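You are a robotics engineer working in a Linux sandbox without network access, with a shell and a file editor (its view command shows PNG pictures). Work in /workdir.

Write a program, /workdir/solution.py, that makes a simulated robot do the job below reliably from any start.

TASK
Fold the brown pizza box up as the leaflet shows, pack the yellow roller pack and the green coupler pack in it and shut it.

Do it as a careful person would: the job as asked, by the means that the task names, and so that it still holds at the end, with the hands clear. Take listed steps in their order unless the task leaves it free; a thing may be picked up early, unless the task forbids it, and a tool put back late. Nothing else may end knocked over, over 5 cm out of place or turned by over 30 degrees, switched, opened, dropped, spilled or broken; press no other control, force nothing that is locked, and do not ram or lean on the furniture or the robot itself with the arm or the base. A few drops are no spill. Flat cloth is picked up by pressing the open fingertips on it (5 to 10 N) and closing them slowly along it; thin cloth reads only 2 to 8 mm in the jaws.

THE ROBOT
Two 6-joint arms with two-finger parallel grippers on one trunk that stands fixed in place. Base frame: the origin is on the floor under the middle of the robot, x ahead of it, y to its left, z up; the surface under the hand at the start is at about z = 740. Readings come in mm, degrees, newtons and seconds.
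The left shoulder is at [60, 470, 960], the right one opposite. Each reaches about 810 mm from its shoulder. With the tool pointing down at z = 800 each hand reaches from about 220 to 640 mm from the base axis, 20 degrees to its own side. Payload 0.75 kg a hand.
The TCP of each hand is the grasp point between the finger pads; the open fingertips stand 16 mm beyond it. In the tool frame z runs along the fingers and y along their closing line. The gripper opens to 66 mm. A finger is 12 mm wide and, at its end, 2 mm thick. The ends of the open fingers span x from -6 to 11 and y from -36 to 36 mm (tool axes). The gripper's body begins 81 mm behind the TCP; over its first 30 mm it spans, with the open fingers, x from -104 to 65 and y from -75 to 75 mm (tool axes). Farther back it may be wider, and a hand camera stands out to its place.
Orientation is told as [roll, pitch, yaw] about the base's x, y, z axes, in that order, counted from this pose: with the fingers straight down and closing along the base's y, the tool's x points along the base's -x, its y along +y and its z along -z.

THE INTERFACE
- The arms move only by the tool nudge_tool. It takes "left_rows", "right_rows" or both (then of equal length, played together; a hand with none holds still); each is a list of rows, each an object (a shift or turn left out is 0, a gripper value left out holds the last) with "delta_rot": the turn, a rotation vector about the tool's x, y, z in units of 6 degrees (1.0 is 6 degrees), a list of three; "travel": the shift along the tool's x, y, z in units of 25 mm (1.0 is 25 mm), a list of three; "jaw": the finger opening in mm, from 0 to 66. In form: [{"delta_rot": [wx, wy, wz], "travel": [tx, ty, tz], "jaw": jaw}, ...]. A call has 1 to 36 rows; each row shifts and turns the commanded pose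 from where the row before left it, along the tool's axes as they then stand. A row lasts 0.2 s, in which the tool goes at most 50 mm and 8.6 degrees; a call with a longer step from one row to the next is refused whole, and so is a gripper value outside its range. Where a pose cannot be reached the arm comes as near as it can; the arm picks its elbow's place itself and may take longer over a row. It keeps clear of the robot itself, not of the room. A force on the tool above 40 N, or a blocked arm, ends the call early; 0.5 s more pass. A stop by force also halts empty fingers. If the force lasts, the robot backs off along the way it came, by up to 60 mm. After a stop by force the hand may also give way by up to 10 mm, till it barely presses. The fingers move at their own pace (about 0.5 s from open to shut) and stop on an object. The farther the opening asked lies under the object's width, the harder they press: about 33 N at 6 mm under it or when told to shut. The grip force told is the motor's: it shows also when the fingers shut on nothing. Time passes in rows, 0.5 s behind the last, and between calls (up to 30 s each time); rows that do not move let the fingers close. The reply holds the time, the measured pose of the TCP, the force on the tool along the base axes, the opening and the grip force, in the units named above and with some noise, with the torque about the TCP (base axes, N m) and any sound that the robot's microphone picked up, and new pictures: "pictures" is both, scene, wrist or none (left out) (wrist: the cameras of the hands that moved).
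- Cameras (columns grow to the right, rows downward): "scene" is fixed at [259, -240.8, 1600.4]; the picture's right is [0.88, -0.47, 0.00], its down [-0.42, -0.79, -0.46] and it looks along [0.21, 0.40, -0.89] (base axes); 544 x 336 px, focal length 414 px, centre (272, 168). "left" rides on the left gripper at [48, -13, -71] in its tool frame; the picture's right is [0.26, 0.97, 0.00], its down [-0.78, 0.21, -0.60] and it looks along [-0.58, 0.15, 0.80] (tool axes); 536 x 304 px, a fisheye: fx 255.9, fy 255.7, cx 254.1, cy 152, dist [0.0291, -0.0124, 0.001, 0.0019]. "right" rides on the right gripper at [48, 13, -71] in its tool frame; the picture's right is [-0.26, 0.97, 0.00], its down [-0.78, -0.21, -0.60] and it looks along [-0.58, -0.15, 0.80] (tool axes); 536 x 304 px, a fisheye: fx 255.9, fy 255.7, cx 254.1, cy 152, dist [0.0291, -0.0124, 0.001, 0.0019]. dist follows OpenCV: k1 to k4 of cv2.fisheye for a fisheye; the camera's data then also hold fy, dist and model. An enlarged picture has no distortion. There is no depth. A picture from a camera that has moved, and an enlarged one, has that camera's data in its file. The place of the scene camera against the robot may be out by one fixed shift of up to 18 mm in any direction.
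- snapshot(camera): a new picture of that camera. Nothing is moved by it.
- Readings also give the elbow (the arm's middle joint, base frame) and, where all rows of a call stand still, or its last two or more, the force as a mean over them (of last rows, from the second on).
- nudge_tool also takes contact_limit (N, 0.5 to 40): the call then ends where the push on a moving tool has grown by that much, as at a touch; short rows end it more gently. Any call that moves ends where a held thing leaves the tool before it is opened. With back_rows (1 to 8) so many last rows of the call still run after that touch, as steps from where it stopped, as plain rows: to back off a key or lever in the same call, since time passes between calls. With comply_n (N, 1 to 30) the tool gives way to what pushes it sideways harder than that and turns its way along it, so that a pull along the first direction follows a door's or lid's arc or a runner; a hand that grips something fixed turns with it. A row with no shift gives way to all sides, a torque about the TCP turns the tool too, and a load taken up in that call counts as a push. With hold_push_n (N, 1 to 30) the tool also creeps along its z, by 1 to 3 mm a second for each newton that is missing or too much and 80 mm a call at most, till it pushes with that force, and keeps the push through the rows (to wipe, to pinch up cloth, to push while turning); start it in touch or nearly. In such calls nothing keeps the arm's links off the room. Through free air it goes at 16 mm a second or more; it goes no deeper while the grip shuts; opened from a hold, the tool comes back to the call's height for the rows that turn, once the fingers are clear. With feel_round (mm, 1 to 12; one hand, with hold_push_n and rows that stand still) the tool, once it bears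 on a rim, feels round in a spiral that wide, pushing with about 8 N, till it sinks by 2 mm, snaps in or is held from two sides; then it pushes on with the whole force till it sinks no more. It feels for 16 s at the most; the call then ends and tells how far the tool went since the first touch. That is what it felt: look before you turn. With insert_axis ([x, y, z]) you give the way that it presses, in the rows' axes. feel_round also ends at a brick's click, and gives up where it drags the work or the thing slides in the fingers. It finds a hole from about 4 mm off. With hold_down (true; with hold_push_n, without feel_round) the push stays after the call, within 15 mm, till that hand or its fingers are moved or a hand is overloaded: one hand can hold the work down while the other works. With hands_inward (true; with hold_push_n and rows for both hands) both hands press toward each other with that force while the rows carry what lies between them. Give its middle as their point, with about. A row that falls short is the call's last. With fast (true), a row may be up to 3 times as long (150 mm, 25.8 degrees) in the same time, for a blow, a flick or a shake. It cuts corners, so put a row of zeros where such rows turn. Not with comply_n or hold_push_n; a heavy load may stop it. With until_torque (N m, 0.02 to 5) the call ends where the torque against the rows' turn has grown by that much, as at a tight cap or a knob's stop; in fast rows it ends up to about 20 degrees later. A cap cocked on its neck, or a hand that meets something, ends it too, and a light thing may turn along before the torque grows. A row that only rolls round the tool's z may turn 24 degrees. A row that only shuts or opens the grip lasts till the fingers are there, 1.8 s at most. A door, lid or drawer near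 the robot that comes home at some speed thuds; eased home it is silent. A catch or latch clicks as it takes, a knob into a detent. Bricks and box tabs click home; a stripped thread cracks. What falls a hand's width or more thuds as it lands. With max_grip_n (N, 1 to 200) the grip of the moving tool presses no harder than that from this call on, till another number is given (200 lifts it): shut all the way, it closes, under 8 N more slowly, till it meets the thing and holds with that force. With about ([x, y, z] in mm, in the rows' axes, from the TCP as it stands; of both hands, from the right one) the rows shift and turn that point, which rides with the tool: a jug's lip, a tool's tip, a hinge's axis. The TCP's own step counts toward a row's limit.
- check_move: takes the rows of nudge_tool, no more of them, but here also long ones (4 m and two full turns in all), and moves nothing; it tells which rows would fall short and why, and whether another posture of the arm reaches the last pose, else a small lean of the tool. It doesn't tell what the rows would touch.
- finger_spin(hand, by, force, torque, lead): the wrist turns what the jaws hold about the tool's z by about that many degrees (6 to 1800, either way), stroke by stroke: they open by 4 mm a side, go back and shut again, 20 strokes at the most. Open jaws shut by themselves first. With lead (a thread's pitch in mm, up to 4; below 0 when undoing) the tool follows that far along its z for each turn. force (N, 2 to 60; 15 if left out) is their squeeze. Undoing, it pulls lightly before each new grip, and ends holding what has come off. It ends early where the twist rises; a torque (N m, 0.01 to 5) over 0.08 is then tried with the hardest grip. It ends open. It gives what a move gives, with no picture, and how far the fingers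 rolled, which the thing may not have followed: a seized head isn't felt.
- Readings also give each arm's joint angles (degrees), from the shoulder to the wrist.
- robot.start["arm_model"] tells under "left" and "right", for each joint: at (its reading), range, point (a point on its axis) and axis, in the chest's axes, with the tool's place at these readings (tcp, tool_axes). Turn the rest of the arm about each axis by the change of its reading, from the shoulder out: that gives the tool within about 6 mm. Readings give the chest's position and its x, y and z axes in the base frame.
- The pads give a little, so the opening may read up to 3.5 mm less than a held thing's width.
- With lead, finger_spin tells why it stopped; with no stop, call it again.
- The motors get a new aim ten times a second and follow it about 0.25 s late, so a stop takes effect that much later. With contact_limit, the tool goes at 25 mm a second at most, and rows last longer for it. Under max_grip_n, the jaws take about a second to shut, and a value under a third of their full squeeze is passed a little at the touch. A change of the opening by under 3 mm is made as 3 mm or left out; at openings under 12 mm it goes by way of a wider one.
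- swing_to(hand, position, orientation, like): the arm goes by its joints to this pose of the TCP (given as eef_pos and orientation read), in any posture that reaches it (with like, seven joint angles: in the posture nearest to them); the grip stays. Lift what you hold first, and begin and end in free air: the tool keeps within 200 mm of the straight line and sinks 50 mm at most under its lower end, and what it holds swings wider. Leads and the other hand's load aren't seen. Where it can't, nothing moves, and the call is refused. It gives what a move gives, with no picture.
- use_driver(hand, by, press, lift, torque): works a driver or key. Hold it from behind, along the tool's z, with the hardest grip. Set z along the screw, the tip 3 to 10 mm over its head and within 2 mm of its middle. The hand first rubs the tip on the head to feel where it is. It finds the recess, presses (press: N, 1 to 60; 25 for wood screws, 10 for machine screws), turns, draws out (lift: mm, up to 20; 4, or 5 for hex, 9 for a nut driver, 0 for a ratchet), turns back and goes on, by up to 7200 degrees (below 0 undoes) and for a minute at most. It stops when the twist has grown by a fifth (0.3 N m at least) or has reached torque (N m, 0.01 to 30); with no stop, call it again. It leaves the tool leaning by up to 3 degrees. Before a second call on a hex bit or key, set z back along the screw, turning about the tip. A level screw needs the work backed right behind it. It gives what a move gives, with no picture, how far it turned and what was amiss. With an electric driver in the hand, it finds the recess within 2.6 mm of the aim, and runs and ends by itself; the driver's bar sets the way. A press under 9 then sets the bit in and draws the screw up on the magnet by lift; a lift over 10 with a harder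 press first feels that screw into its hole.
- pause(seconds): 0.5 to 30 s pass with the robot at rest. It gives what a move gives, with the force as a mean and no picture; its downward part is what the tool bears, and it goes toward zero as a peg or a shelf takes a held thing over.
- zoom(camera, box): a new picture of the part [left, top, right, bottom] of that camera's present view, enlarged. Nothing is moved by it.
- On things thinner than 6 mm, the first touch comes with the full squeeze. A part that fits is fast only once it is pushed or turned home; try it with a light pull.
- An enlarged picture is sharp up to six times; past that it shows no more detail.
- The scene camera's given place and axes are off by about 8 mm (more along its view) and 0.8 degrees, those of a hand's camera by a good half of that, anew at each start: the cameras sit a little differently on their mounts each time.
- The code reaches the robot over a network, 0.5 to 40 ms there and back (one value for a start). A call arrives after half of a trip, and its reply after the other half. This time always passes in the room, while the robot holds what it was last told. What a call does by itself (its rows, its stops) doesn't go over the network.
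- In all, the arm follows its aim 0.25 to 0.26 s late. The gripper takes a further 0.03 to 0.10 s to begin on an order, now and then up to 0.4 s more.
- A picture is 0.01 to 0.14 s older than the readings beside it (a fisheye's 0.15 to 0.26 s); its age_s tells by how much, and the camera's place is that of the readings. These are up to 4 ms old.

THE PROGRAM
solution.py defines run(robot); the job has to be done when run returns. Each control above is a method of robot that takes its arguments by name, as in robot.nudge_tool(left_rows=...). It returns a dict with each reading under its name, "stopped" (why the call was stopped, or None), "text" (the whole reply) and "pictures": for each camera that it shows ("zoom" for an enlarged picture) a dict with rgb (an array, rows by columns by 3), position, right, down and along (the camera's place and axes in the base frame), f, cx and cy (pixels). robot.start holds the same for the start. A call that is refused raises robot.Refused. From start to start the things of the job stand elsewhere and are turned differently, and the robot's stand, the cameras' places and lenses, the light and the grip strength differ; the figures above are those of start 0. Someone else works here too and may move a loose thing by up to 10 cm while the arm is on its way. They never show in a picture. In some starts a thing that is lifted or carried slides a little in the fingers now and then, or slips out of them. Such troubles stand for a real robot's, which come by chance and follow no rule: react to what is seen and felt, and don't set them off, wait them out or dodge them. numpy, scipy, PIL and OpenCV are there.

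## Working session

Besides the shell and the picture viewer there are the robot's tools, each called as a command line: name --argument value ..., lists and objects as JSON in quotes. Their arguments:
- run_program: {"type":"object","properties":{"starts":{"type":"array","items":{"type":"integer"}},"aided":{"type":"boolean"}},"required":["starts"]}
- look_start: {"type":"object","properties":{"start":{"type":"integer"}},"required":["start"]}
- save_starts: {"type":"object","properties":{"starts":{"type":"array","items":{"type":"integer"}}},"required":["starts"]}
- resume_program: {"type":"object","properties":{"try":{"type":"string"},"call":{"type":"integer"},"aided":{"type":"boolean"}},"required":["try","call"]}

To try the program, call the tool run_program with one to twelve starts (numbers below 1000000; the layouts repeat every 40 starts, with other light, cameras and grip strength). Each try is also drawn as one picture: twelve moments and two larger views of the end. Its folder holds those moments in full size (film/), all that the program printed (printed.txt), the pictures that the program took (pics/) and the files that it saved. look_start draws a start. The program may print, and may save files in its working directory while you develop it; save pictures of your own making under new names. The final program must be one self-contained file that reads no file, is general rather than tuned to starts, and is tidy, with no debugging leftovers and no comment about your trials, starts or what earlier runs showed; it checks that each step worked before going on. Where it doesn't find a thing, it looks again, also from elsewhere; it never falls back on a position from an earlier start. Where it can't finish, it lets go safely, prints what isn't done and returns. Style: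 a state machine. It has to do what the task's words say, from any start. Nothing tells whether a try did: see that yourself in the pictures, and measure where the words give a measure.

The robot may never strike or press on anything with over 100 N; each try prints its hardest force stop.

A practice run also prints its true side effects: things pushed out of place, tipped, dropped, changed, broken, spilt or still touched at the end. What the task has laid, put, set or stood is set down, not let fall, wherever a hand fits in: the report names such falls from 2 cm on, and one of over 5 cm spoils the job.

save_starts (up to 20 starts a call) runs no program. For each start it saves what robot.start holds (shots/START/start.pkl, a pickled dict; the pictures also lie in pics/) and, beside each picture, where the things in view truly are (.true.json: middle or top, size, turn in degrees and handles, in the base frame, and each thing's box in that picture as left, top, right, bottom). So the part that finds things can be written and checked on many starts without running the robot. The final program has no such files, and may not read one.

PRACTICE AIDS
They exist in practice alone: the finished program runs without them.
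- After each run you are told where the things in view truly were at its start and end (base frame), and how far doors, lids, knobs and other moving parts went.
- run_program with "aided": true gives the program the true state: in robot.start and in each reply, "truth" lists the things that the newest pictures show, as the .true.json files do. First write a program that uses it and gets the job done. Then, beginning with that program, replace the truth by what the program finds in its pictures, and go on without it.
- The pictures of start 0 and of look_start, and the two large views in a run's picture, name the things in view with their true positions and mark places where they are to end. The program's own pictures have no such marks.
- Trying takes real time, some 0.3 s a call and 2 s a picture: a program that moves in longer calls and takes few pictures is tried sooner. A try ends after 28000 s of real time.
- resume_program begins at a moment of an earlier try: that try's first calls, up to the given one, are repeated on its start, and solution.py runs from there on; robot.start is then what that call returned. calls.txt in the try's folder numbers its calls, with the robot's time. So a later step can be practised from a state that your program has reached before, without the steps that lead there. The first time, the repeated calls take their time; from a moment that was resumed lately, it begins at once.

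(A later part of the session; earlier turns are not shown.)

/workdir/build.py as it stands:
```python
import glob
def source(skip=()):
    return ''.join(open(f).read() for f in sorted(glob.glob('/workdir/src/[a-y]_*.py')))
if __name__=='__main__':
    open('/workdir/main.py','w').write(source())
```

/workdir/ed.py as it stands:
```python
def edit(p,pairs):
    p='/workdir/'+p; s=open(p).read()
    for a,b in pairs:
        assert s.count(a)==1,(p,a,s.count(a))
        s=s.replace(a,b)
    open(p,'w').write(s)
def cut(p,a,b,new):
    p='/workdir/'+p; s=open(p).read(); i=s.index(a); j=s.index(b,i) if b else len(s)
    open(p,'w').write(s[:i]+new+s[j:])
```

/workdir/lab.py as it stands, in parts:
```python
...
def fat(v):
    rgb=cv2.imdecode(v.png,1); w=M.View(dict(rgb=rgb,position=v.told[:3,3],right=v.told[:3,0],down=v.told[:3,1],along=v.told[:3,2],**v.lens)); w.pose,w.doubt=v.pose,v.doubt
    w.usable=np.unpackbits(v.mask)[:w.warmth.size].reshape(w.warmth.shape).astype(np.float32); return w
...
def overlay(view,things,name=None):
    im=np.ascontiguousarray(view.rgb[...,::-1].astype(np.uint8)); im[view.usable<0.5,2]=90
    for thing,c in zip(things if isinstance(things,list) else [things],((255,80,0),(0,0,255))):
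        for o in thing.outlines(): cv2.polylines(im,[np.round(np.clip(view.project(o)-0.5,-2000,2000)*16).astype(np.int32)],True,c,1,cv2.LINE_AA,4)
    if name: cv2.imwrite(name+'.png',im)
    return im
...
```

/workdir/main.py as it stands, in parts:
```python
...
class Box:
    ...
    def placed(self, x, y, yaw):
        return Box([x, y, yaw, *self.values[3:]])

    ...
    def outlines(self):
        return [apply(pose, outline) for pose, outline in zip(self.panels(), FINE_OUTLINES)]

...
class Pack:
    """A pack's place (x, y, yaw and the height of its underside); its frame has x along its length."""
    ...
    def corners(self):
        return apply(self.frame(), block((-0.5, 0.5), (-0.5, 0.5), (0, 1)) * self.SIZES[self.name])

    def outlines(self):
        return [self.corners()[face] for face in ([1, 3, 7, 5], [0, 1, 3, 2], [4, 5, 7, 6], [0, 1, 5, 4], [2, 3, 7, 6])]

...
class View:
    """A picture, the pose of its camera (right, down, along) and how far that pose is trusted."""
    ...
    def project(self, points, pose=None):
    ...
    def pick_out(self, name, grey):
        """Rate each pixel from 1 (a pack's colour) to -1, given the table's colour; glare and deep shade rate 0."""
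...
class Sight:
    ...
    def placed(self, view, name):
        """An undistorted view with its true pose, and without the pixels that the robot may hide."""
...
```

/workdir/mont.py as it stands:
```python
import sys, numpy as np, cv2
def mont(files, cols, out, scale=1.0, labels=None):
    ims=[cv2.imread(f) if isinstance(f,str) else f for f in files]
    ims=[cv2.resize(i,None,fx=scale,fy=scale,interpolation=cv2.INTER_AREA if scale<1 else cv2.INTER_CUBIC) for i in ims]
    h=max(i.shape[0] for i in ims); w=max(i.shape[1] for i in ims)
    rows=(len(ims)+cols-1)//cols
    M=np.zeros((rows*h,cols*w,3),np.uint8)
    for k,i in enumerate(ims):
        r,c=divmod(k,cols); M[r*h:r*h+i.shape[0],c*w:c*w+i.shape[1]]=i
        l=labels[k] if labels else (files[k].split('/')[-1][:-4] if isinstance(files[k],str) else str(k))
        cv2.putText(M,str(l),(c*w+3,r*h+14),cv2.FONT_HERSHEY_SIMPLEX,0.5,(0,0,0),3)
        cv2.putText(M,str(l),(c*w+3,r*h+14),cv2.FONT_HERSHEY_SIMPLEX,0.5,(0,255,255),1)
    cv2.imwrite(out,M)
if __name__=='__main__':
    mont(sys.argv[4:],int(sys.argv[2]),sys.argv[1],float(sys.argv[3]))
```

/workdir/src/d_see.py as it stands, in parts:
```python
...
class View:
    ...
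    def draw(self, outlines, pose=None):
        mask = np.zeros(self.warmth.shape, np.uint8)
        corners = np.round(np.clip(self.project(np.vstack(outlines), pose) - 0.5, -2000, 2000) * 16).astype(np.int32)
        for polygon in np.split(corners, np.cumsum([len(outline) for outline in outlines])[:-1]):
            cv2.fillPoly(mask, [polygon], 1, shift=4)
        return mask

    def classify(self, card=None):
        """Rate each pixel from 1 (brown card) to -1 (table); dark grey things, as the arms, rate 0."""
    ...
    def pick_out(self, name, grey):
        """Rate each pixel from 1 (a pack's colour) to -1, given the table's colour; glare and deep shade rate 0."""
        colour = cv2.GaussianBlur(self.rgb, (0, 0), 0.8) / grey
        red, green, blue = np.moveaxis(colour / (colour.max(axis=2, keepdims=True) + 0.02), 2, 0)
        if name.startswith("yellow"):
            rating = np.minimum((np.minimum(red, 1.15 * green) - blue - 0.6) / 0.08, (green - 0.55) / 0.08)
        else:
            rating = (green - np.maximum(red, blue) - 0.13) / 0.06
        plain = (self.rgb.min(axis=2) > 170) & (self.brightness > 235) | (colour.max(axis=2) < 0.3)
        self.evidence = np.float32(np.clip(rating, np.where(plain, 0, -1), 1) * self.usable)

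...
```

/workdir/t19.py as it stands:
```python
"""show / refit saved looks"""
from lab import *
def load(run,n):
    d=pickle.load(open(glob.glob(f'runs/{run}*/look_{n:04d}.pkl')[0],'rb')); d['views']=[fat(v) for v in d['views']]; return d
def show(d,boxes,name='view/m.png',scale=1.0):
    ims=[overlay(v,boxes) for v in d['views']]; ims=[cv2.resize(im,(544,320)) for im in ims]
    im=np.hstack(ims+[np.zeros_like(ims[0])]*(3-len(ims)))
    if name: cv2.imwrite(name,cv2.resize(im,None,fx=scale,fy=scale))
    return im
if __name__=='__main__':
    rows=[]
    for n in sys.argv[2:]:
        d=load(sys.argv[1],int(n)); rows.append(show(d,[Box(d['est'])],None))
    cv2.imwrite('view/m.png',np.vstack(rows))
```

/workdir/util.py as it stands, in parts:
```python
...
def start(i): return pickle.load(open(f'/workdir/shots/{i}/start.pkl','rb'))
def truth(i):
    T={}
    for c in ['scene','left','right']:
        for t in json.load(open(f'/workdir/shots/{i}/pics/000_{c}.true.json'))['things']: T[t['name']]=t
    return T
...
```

```bash
cd /workdir && cat runs/071_start6/log.txt | grep -v TROUBLE | cut -c1-200; head -6 top.txt
```

```text
== 368 raise_front t 599 0
plan 6.6 [367.2  34.6 -17.8] right Lift front,top,inner tip[  -9 -167    5] z[  0   1 -10] y[ 2 10  1] crowd 0.0 hold  tip[ 0 85  4] z[  0   0 -10] y[-5  9  0]
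  371 look [367.1  34.4 -17.8] err [ 0.3 -4.8 -0.8] fit 239 
     376 pressed l e [2 1 0] g 65.6 F 23 -0.7
  378 look [367.2  34.5 -17.8] err [ 0.2 -4.5 -0.7] fit 211 
     383 down r e [0 0 2] g 65.9 F 18 2.2
     385 rock r e [3 1 0] g 66.1 F 26
     387 up r e [ 4  0 -3] g 65.9 F 8
  411 look [369.8  36.5 -17. ] err [ 1.  -4.2 -1. ] fit 361 front=49±1.1 top=8±5.9 inner=7±6.1 | front=50 top=12 inner=1
== 411 curl_front t 673 106
plan 5.9 [369.8  36.5 -17. ] right Curl front,top,inner tip[   0 -197   71] z[  0   0 -10] y[ 0 10  0] crowd 0.0 hold  tip[40 85  6] z[  2  -3 -10] y[-9 -5  0]
  415 look [369.6  35.6 -17. ] err [ 0.6 -5.  -0.8] fit 131 
     420 pressed l e [1 0 0] g 65.9 F 19 -0.8
  422 look [369.7  35.7 -17. ] err [ 0.7 -4.7 -0.8] fit 123 
     446 drag r e [-2  3  0] g 9.0 F 8
  ! 447 nudge_tool heard: click, click
     447 drag r e [-2  3  0] g 9.1 F 13
     448 drag r e [-2  3  0] g 9.0 F 18
  466 look [368.7  36.6 -17.1] err [ 1.  -4.6 -1.1] fit 413 front=82±1.3 top=78±4.4 inner=114±5.3 FW=88±0.2 FFE=88±8.4 NW=87±0.2 NFE=75±1.0 | front=90 top=80 inner=99? FW=90? FFE=90 NW=90? NFE=90?
OVERRIDE ['front']
== 466 raise_lid t 751 220
plan 15.1 [402.  36.   0.] left Lift back,lid,flap tip[  6 308   5] z[  0  -1 -10] y[-2 10 -1] crowd 0.0 hold  tip[  0 -78  62] z[ 0  8 -6] y[10  0  0]
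shift left Carry FW tip[93  0 30] z[ 0 -6 -8] y[-10   0   0] [368.7  36.6 -17.1] -> [402.  36.   0.]
  469 look [368.6  35.7 -17.1] err [ 0.6 -5.3 -0.7] fit 188 
     472 gripped l e [ 0 -2  2] g 2.1 F 8
     475 shifted l e [ 1 -2  3] g 2.1 F 7
  483 look [402.7  37.6   0.6] err [ 0.7 -4.4 -0.4] fit 384 
plan 2.0 [402.7  37.6   0.6] left Lift back,lid,flap tip[  6 308   5] z[  0  -1 -10] y[-2 10 -1] crowd 0.0 hold  tip[  0 -78  62] z[ 0  8 -6] y[10  0  0]
  486 look [401.7  37.7   0.4] err [-0.1 -4.5 -0.9] fit 176 
     491 pressed r e [ 1 -1 -1] g 65.9 F 21 -2.0
  493 look [403.1  37.8   0.6] err [ 1.3 -4.6 -0.9] fit 200 
     498 down l e [-2  0 -1] g 65.9 F 11 -0.5
     500 rock l e [1 2 0] g 65.9 F 21
     502 up l e [ 3 -1  1] g 65.9 F 12
  533 look [403.9  41.8   0.3] err [ 0.9 -4.2 -0.7] fit 360 back=41±0.7 lid=18±0.9 flap=6±1.5 | back=43? lid=16? flap=2
== 533 bend_wing FWg NWg t 872 379
plan 2.0 [403.9  41.8   0.3] left Carry NWg tip[-117  181  135] z[ 6  0 -8] y[ 6 -7  4] crowd 0.0 hold  tip[  0 -78  62] z[ 0  8 -6] y[10  0  0]
  536 look [403.1  42.1   0.1] err [ 0.5 -3.9 -1.1] fit 121 
     541 pressed r e [ 3 -2  0] g 65.9 F 20 -2.5
  543 look [404.   41.7   0.3] err [ 1.4 -4.3 -0.9] fit 129 
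     547 gripped l e [-1 -1 -1] g 2.4 F 6
     549 dwelt l e [-1 -2  0] g 2.1 F 10
  565 look [404.   45.6   1. ] err [-0.  -4.4  0. ] fit 189 back=44±0.7 lid=25±0.8 NWg=68±0.4 | back=43? lid=14? NWg=70?
== 565 bend_wing FWg t 928 455
plan 20.6 [366.  54.  36.] left Carry FWg tip[117 162 146] z[-6  2 -8] y[ 6  8 -3] crowd 0.0 hold  tip[  0 -78  60] z[ 0  5 -9] y[10  0  0]
shift left Carry NW tip[-93 -30  30] z[  0   0 -10] y[10  0  0] [404.   45.6   1. ] -> [366.  54.  36.]
  568 look [404.2  45.6   1. ] err [ 0.6 -4.   0. ] fit 137 
     571 gripped l e [-1  0 -1] g 2.1 F 8
     572 shifted l e [0 0 0] g 1.9 F 5
  580 look [364.6  56.2  36.8] err [-0.4 -2.8 -1.2] fit 213 
plan 5.1 [364.6  56.2  36.8] left Carry FWg tip[117 162 146] z[-6  2 -8] y[ 6  8 -3] crowd 0.0 hold  tip[  0 -78  61] z[ 0  6 -8] y[10  0  0]
  583 look [360.8  63.3  36.7] err [-4.   4.3 -1. ] fit 64 
     588 pressed r e [ 0 -2  0] g 65.3 F 12 1.8
  590 look [359.6  64.1  37.4] err [-5.   5.7 -0.6] fit 65 
     594 gripped l e [ 0 -2  1] g 0.0 F 4
  608 look [363.7  50.5  39.2] err [ 0.7 -3.5 -0.8] fit 323 back=40±0.6 lid=15±0.7 FWg=2±0.7 | back=40? lid=15? FWg=1
  611 look [363.6  50.9  39.1] err [ 0.6 -3.1 -0.9] fit 321 
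== 611 bend_wing FWg t 1000 541
plan 4.8 [363.6  50.9  39.1] left Carry FWg tip[117 189 130] z[-6  0 -8] y[ 6  7 -5] crowd 0.0 hold  tip[ 0 25  6] z[  2   3 -10] y[ 9 -5  0]
  614 look [363.7  52.4  39.2] err [ 0.5 -1.6 -1. ] fit 140 
     617 pressed r e [-4 -2  0] g 65.6 F 18 2.0
  619 look [362.1  48.2  39.7] err [ 0.3 -1.2 -0.7] fit 133 
     623 gripped l e [4 0 0] g 6.9 F 8
     625 dwelt l e [-4 -2  1] g 2.2 F 10
  640 look [361.5  45.1  39.7] err [ 0.5 -2.9 -1.3] fit 305 back=38±0.5 lid=15±0.7 FWg=67±0.8 | back=38? lid=15? FWg=70
== 640 press_wing FWg NWg t 1057 614
plan 16.1 [366.  18.   0.] left Squeeze NWg tip[-84 171 130] z[  0   0 -10] y[-10   0   0] crowd 0.0 hold  tip[  0 -25   4] z[  0   0 -10] y[-10   0   0]
shift left Carry FW tip[93  0 30] z[  0  -3 -10] y[10  0  0] [361.5  45.1  39.7] -> [366.  18.   0.]
  643 look [361.2  45.5  39.8] err [ 0.2 -2.7 -0.9] fit 233 
     646 gripped l e [ 0 -1 -1] g 2.1 F 7
     647 shifted l e [1 0 0] g 1.9 F 17
  655 look [367.8  16.7   0.2] err [ 0.5 -4.5 -0.8] fit 339 
plan 0.0 [367.8  16.7   0.2] left Squeeze NWg tip[-84 171 130] z[  0   0 -10] y[-10   0   0] crowd 0.0 hold  tip[  0 -25   4] z[  0   0 -10] y[-10   0   0]
  658 look [367.7  17.5   0. ] err [ 0.3 -3.7 -1.1] fit 123 
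     663 pressed r e [-1 -1  0] g 65.8 F 12 1.6
  665 look [366.1  15.1   0.1] err [ 0.7 -3.5 -0.9] fit 163 
     672 dwelt l e [0 0 0] g 19.8 F 9
  689 look [366.7  13.7  -0.4] err [ 0.9 -4.1 -1.4] fit 416 back=2±0.6 lid=0±0.7 NWg=97±0.6 | back=0? lid=3? NWg=93?
== 689 press_wing FWg t 1151 734
plan 2.0 [366.7  13.7  -0.4] left Squeeze FWg tip[ 84 239  23] z[  0   3 -10] y[10  0  0] crowd 0.0 hold  tip[  0 -78  59] z[ 0  3 -9] y[10  0  0]
  692 look [365.9  14.7  -0.5] err [-0.3 -2.9 -1. ] fit 199 
     697 pressed r e [ 1 -1  0] g 65.9 F 11 -0.0
  699 look [365.8  11.4  -0.6] err [-0.4 -6.2 -1.1] fit 143 
     705 dwelt l e [ 3 -1  1] g 18.6 F 13
  721 look [366.   12.9  -0.2] err [ 1.2 -4.4 -1.2] fit 388 back=1±0.7 lid=1±0.9 FWg=89±0.3 | back=0? lid=4? FWg=92?
== 721 raise_lid t 1208 802
plan 3.2 [366.   12.9  -0.2] left Lift back,lid,flap tip[  0 309   7] z[  0  -1 -10] y[ 0 10 -1] crowd 0.0 hold  tip[  0 -78  62] z[ 0  8 -6] y[10  0  0]
  724 look [365.5  14.   -0.3] err [ 0.3 -3.2 -1. ] fit 195 
     729 pressed r e [ 5 -1  0] g 65.4 F 16 -0.3
  731 look [366.2  14.2  -0.2] err [ 1.  -3.  -0.9] fit 199 
  764 look [365.7  13.4  -0.3] err [ 0.9 -4.4 -1.3] fit 357 back=44±0.8 lid=15±1.2 flap=6±1.9 | back=44? lid=16? flap=1
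== 764 bend_flap t 1291 918
plan 2.0 [365.7  13.4  -0.3] left Carry flap tip[ 30 212 193] z[ 3 -4 -8] y[ 0  9 -4] crowd 0.0 hold  tip[  0 -78  62] z[ 0  8 -6] y[-10   0   0]
  767 look [365.2  14.6  -0.4] err [-0.  -3.2 -1.1] fit 123 
     772 pressed r e [ 3 -2 -1] g 65.3 F 19 -1.4
  774 look [366.1  14.6  -0.2] err [ 0.9 -3.4 -0.8] fit 135 
     778 gripped l e [-1 -1 -2] g 2.1 F 5
     780 dwelt l e [-2 -1  0] g 1.9 F 9
  795 look [365.5  13.8  -0.3] err [-0.  -5.  -0.3] fit 223 back=38±1.4 lid=29±2.0 flap=50±1.6 | back=34? lid=16? flap=65
OVERRIDE ['flap']
== 795 stow YRP t 1344 989
  798 search [ 554. -210.  -80.  746.] 0.8 [556.0, -203.0, 757.0] 99.0 749.0 0
plan 8.1 [365.5  13.8  -0.3] right Fetch  tip[-33   8   6] z[  0   0 -10] y[-10   0   0] crowd 4.0 hold None
  800 inspect [ 555.6 -207.6  -80.   740. ] 0.0 [556.0, -203.0, 757.0] 99.0 749.0 0
  807 look [365.4  14.3  -0.2] err [-0.1 -4.5 -0.2] fit 200 
== 807 stow YRP t 1357 1002
  810 search [ 552. -210.  -80.  746.] 0.8 [556.0, -203.0, 757.0] 99.0 749.0 0
plan 8.3 [365.4  14.3  -0.2] right Fetch  tip[-33   8   6] z[  0   0 -10] y[-10   0   0] crowd 4.0 hold None
  812 inspect [ 555.1 -209.5  -81.2  744. ] 0.1 [556.0, -203.0, 757.0] 99.0 749.0 0
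  819 look [365.6  14.9  -0.2] err [ 0.1 -3.9 -0.2] fit 186 
== 819 stow YRP t 1368 1014
  822 search [ 552. -210.  -80.  746.] 0.8 [556.0, -203.0, 757.0] 99.0 749.0 0
plan 8.6 [365.6  14.9  -0.2] right Fetch  tip[-33   8   6] z[  0   0 -10] y[-10   0   0] crowd 4.0 hold None
  824 inspect [ 555.1 -209.   -81.2  744. ] 0.1 [556.0, -203.0, 757.0] 99.0 749.0 0
  831 look [365.7  14.5  -0.2] err [ 0.2 -4.3 -0.2] fit 195 
== 831 stow YRP t 1380 1027
stopped
END 831 front=90 top=89 inner=90 back=34? lid=16? flap=65 FW=90? FWg=92? FFE=90? FBE=86? NW=89? NWg=93? NFE=90 NBE=85? t 1380 1027
  PID USER      PR  NI    VIRT    RES    SHR S  %CPU  %MEM     TIME+ COMMAND
10073 agent     39  19  551000 239044  55584 R  93.1   5.9  27:15.53 python3.13
    1 root      10 -10   67096  14848   9960 S   0.0   0.4   1:46.07 process_a+
    2 root      20   0       0      0      0 S   0.0   0.0   0:00.00 kthreadd
    3 root      20   0       0      0      0 S   0.0   0.0   0:00.00 pool_work+
    4 root       0 -20       0      0      0 I   0.0   0.0   0:00.00 kworker/R+
```

```bash
cd /workdir && python3 - <<'E'
from t19 import *
rows=[]
for n in (466,565,583,795):
    d=load('071',n); e=Box(d['est']); t=Box(d['true']); t=t.placed(*t.place+(0.6,-4.4,-0.9)); rows.append(show(d,[e,t],None))
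cv2.imwrite('view/m.png',np.vstack(rows))
E
```

```text
(no output)
```

View /workdir/view/m.png

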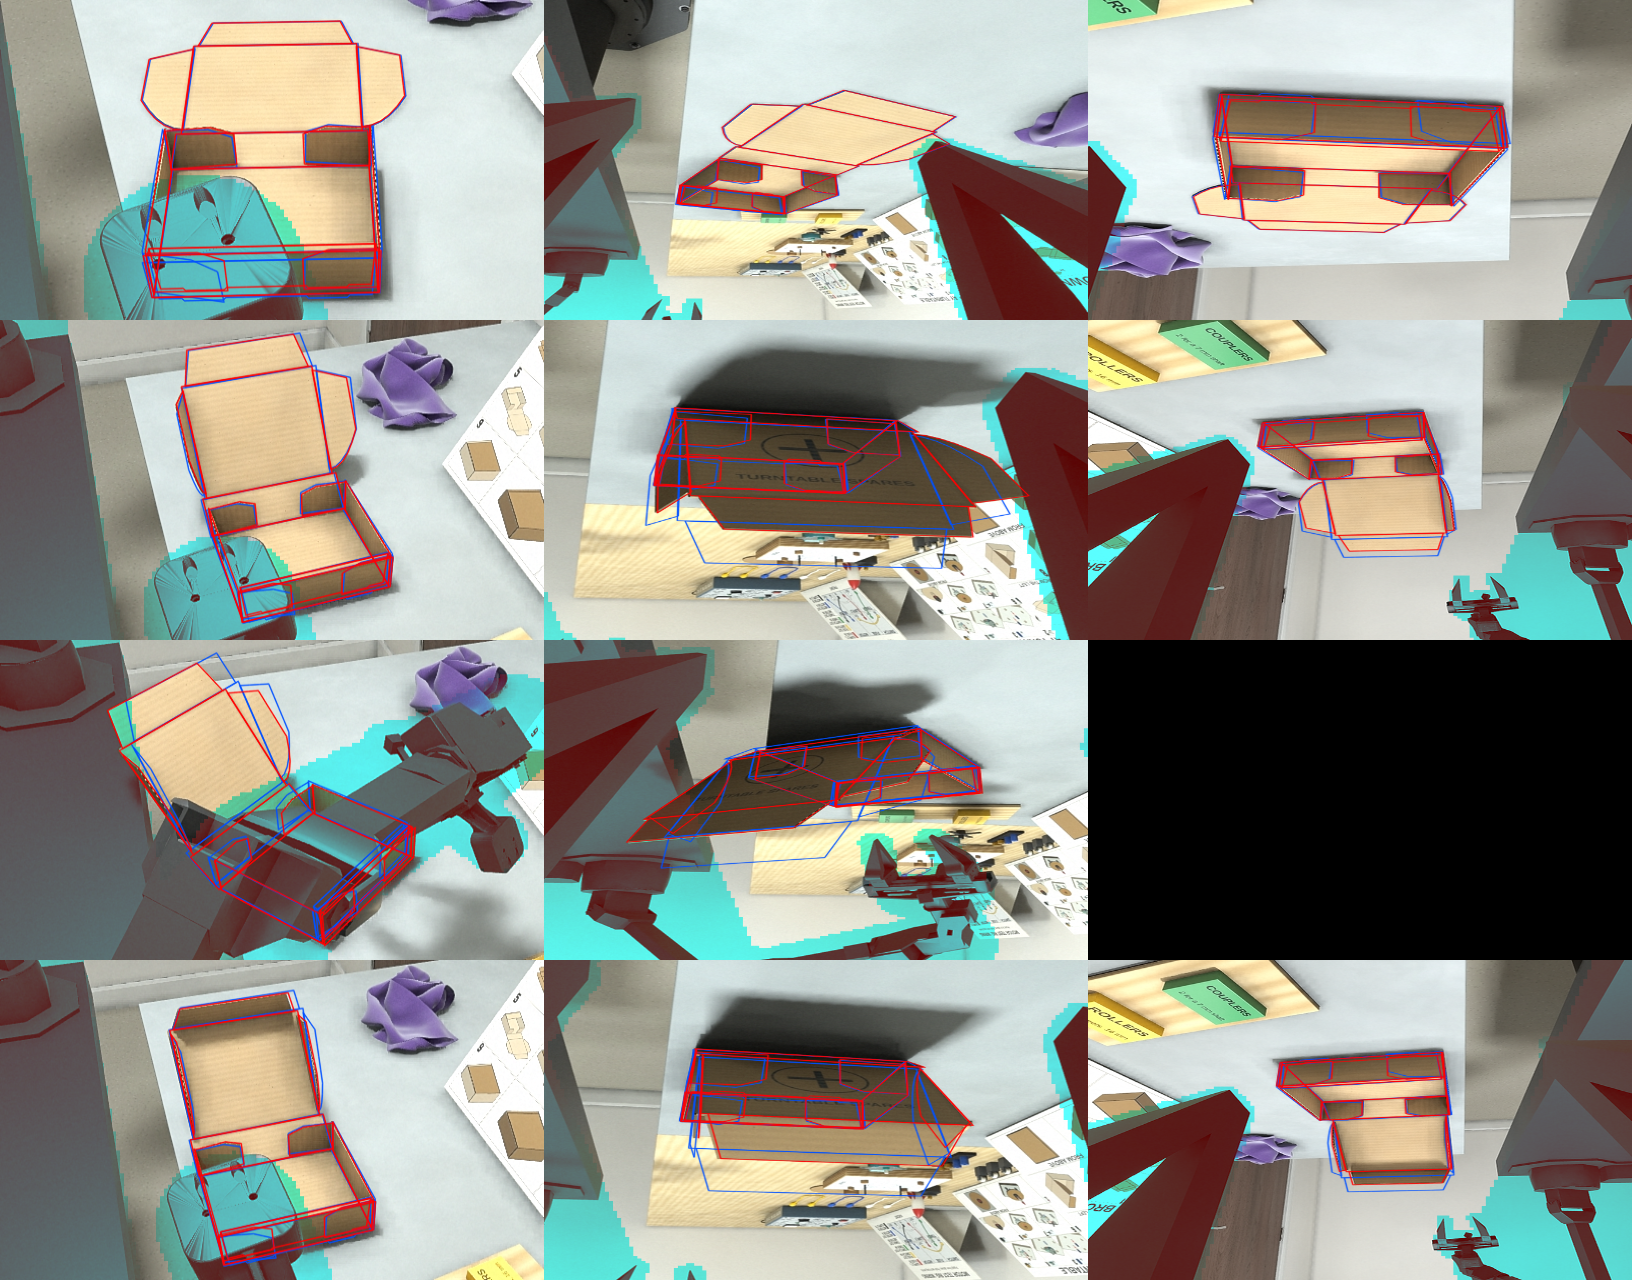

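```bash
cd /workdir && cat > t23.py <<'E'
from lab import *
rows=[]
for f in sys.argv[1:]:
    d=pickle.load(open(f,'rb')); vs=[fat(v) for v in d['views']]
    for v,g in zip(vs,['scene','left','right'] if len(vs)>1 else ['right']):
        v.pick_out(d['name'],d['greys'][g]); im=overlay(v,Pack(d['name'],d['est'])); ev=np.dstack([(v.evidence*127+128).astype(np.uint8)]*3)
        rows.append(cv2.resize(np.hstack([im,ev]),(1072,304)))
        p=Pack(d['name'],d['est']); u=v.project(p.corners().mean(0)+[0,0,8]).astype(int); print(g,d['greys'][g],v.rgb[u[1]-3:u[1]+4:3,u[0]-3:u[0]+4:3].reshape(-1,3)[::2].tolist() if 3<u[0]<530 and 3<u[1]<300 else '')
cv2.imwrite('view/m.png',np.vstack(rows))
E
python3 t23.py runs/071_start6/search_0798.pkl runs/071_start6/inspect_0800.pkl
```

```text
scene [199. 210. 208.] [[255.0, 234.0, 85.0], [254.0, 233.0, 86.0], [254.0, 232.0, 84.0], [207.0, 182.0, 65.0], [254.0, 233.0, 85.0]]
left [192. 205. 204.] [[176.0, 152.0, 111.0], [172.0, 148.0, 106.0], [170.0, 147.0, 105.0], [175.0, 151.0, 108.0], [172.0, 149.0, 107.0]]
right [195. 204. 204.] [[255.0, 255.0, 141.0], [253.0, 243.0, 124.0], [255.0, 255.0, 147.0], [255.0, 255.0, 134.0], [255.0, 254.0, 143.0]]
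right [195. 204. 204.] [[254.0, 254.0, 167.0], [255.0, 255.0, 194.0], [255.0, 255.0, 184.0], [255.0, 255.0, 174.0], [255.0, 255.0, 197.0]]
```

View /workdir/view/m.png

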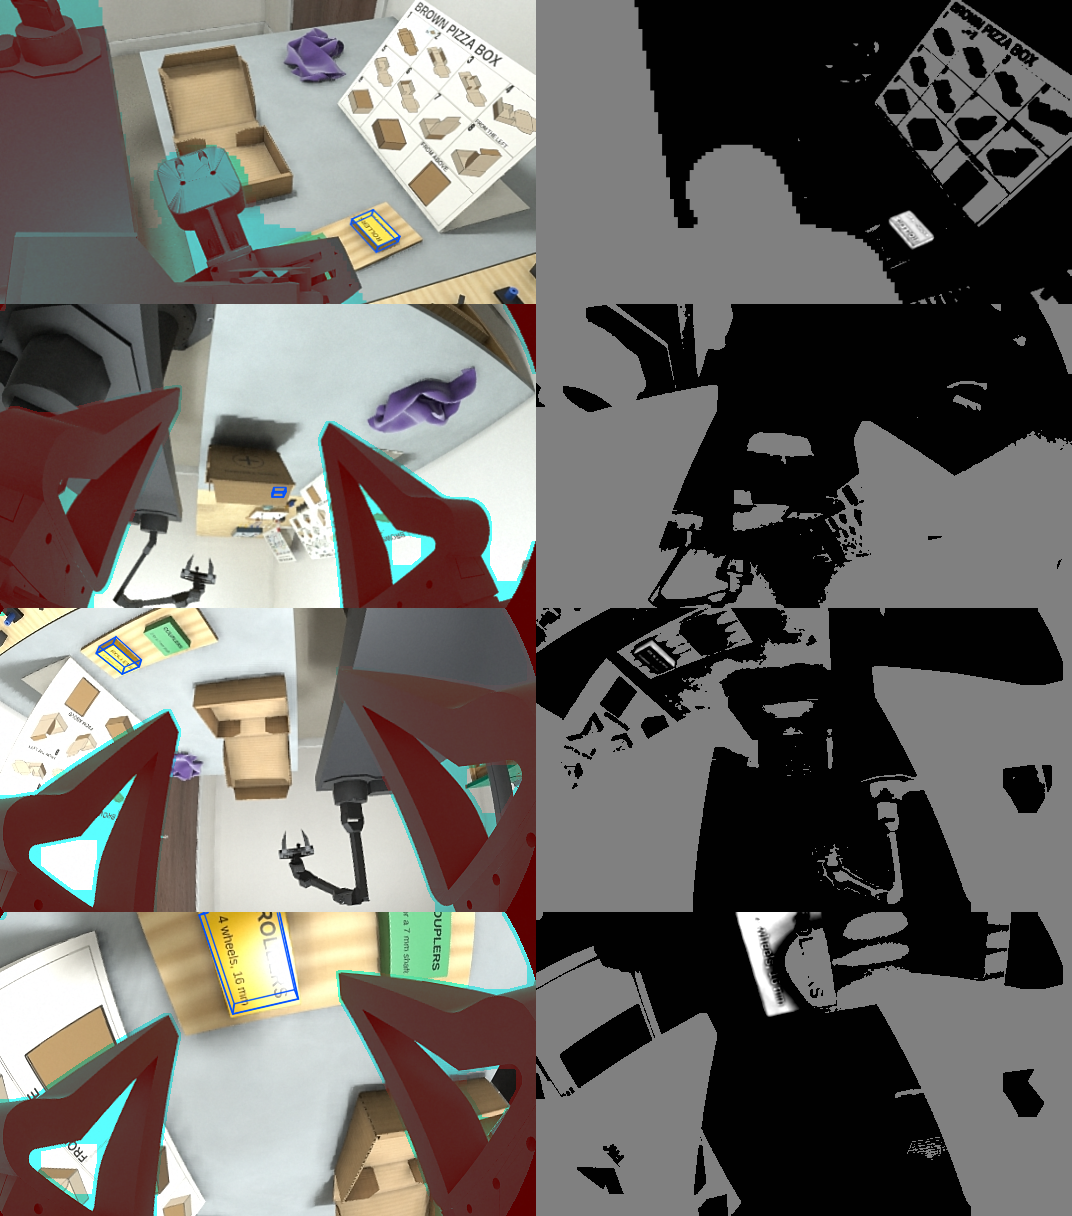

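```bash
cd /workdir && cat > t24.py <<'E'
from lab import *
import util
ims=[]
for i in range(40):
    st=util.start(i); T=util.truth(i); c=(np.array(T['yellow roller pack']['centre'])+T['green coupler pack']['centre'])/2
    for n,h in (('scene',45),('right',90)):
        v=View(st['pictures'][n]); u=v.project(c)
        M_=np.array([[80/h,0,80-u[0]*80/h],[0,80/h,80-u[1]*80/h]]); ims.append(cv2.warpAffine(v.rgb[...,::-1].astype(np.uint8),M_,(160,160)))
cv2.imwrite('view/m.png',np.vstack([np.hstack(ims[k:k+10]) for k in range(0,80,10)]))
E
python3 t24.py
```

```text
(no output)
```

View /workdir/view/m.png

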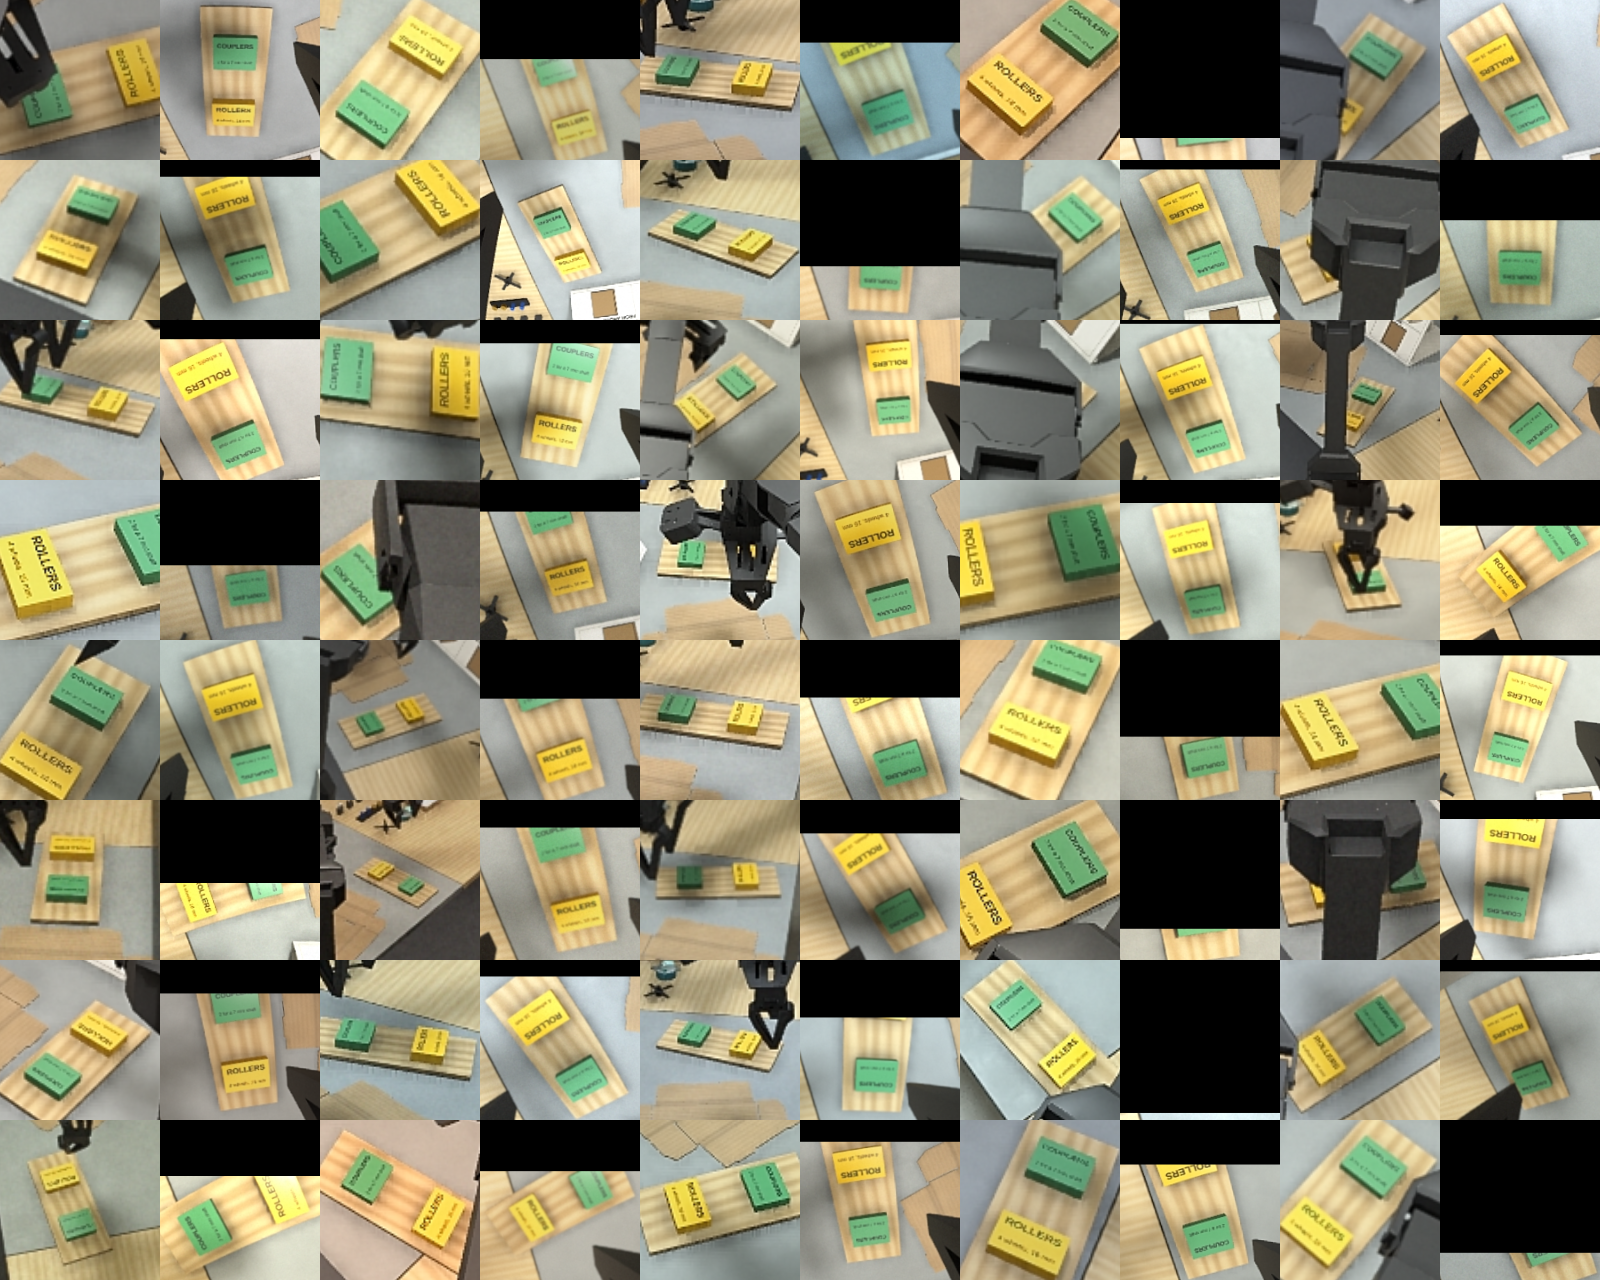

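```bash
cd /workdir && python3 - <<'E'
from ed import *
cut('src/d_see.py','        colour = cv2.GaussianBlur(self.rgb, (0, 0), 0.8) / grey','        self.evidence = np.float32(np.clip(rating, np.where(plain','''        rgb = cv2.GaussianBlur(self.rgb, (0, 0), 0.8)
        colour = rgb / (grey + np.clip((rgb[..., 1:2] - 235) / 20, 0, 1) * (grey.mean() - grey))
        red, green, blue = np.moveaxis(colour / (colour.max(axis=2, keepdims=True) + 0.02), 2, 0)
        if name.startswith("yellow"):
            rating = np.minimum((2 * green - red - blue - 0.24) / 0.06, (red - 0.85 * green) / 0.05)
        else:
            rating = (green - np.maximum(red, blue) - 0.11) / 0.06
        plain = (rgb.min(axis=2) > 185) & (rgb[..., 1] > 248) | (colour.max(axis=2) < 0.2)
''')
s=open('t24.py').read()
s=s.replace("ims.append(cv2.warpAffine(v.rgb[...,::-1].astype(np.uint8),M_,(160,160)))","""t=T['brown pizza box']; v.classify(v.draw(Box().placed(*t['centre'][:2],t['yaw']).outlines())); v.pick_out('yellow',v.grey); a=v.evidence; v.pick_out('green',v.grey); im=np.dstack([0*a+60*(a==0),v.evidence*127+128,a*127+128]).astype(np.uint8); ims.append(cv2.warpAffine(im,M_,(160,160)))""")
open('t24b.py','w').write(s)
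E
python3 t24b.py
```

```text
(no output)
```

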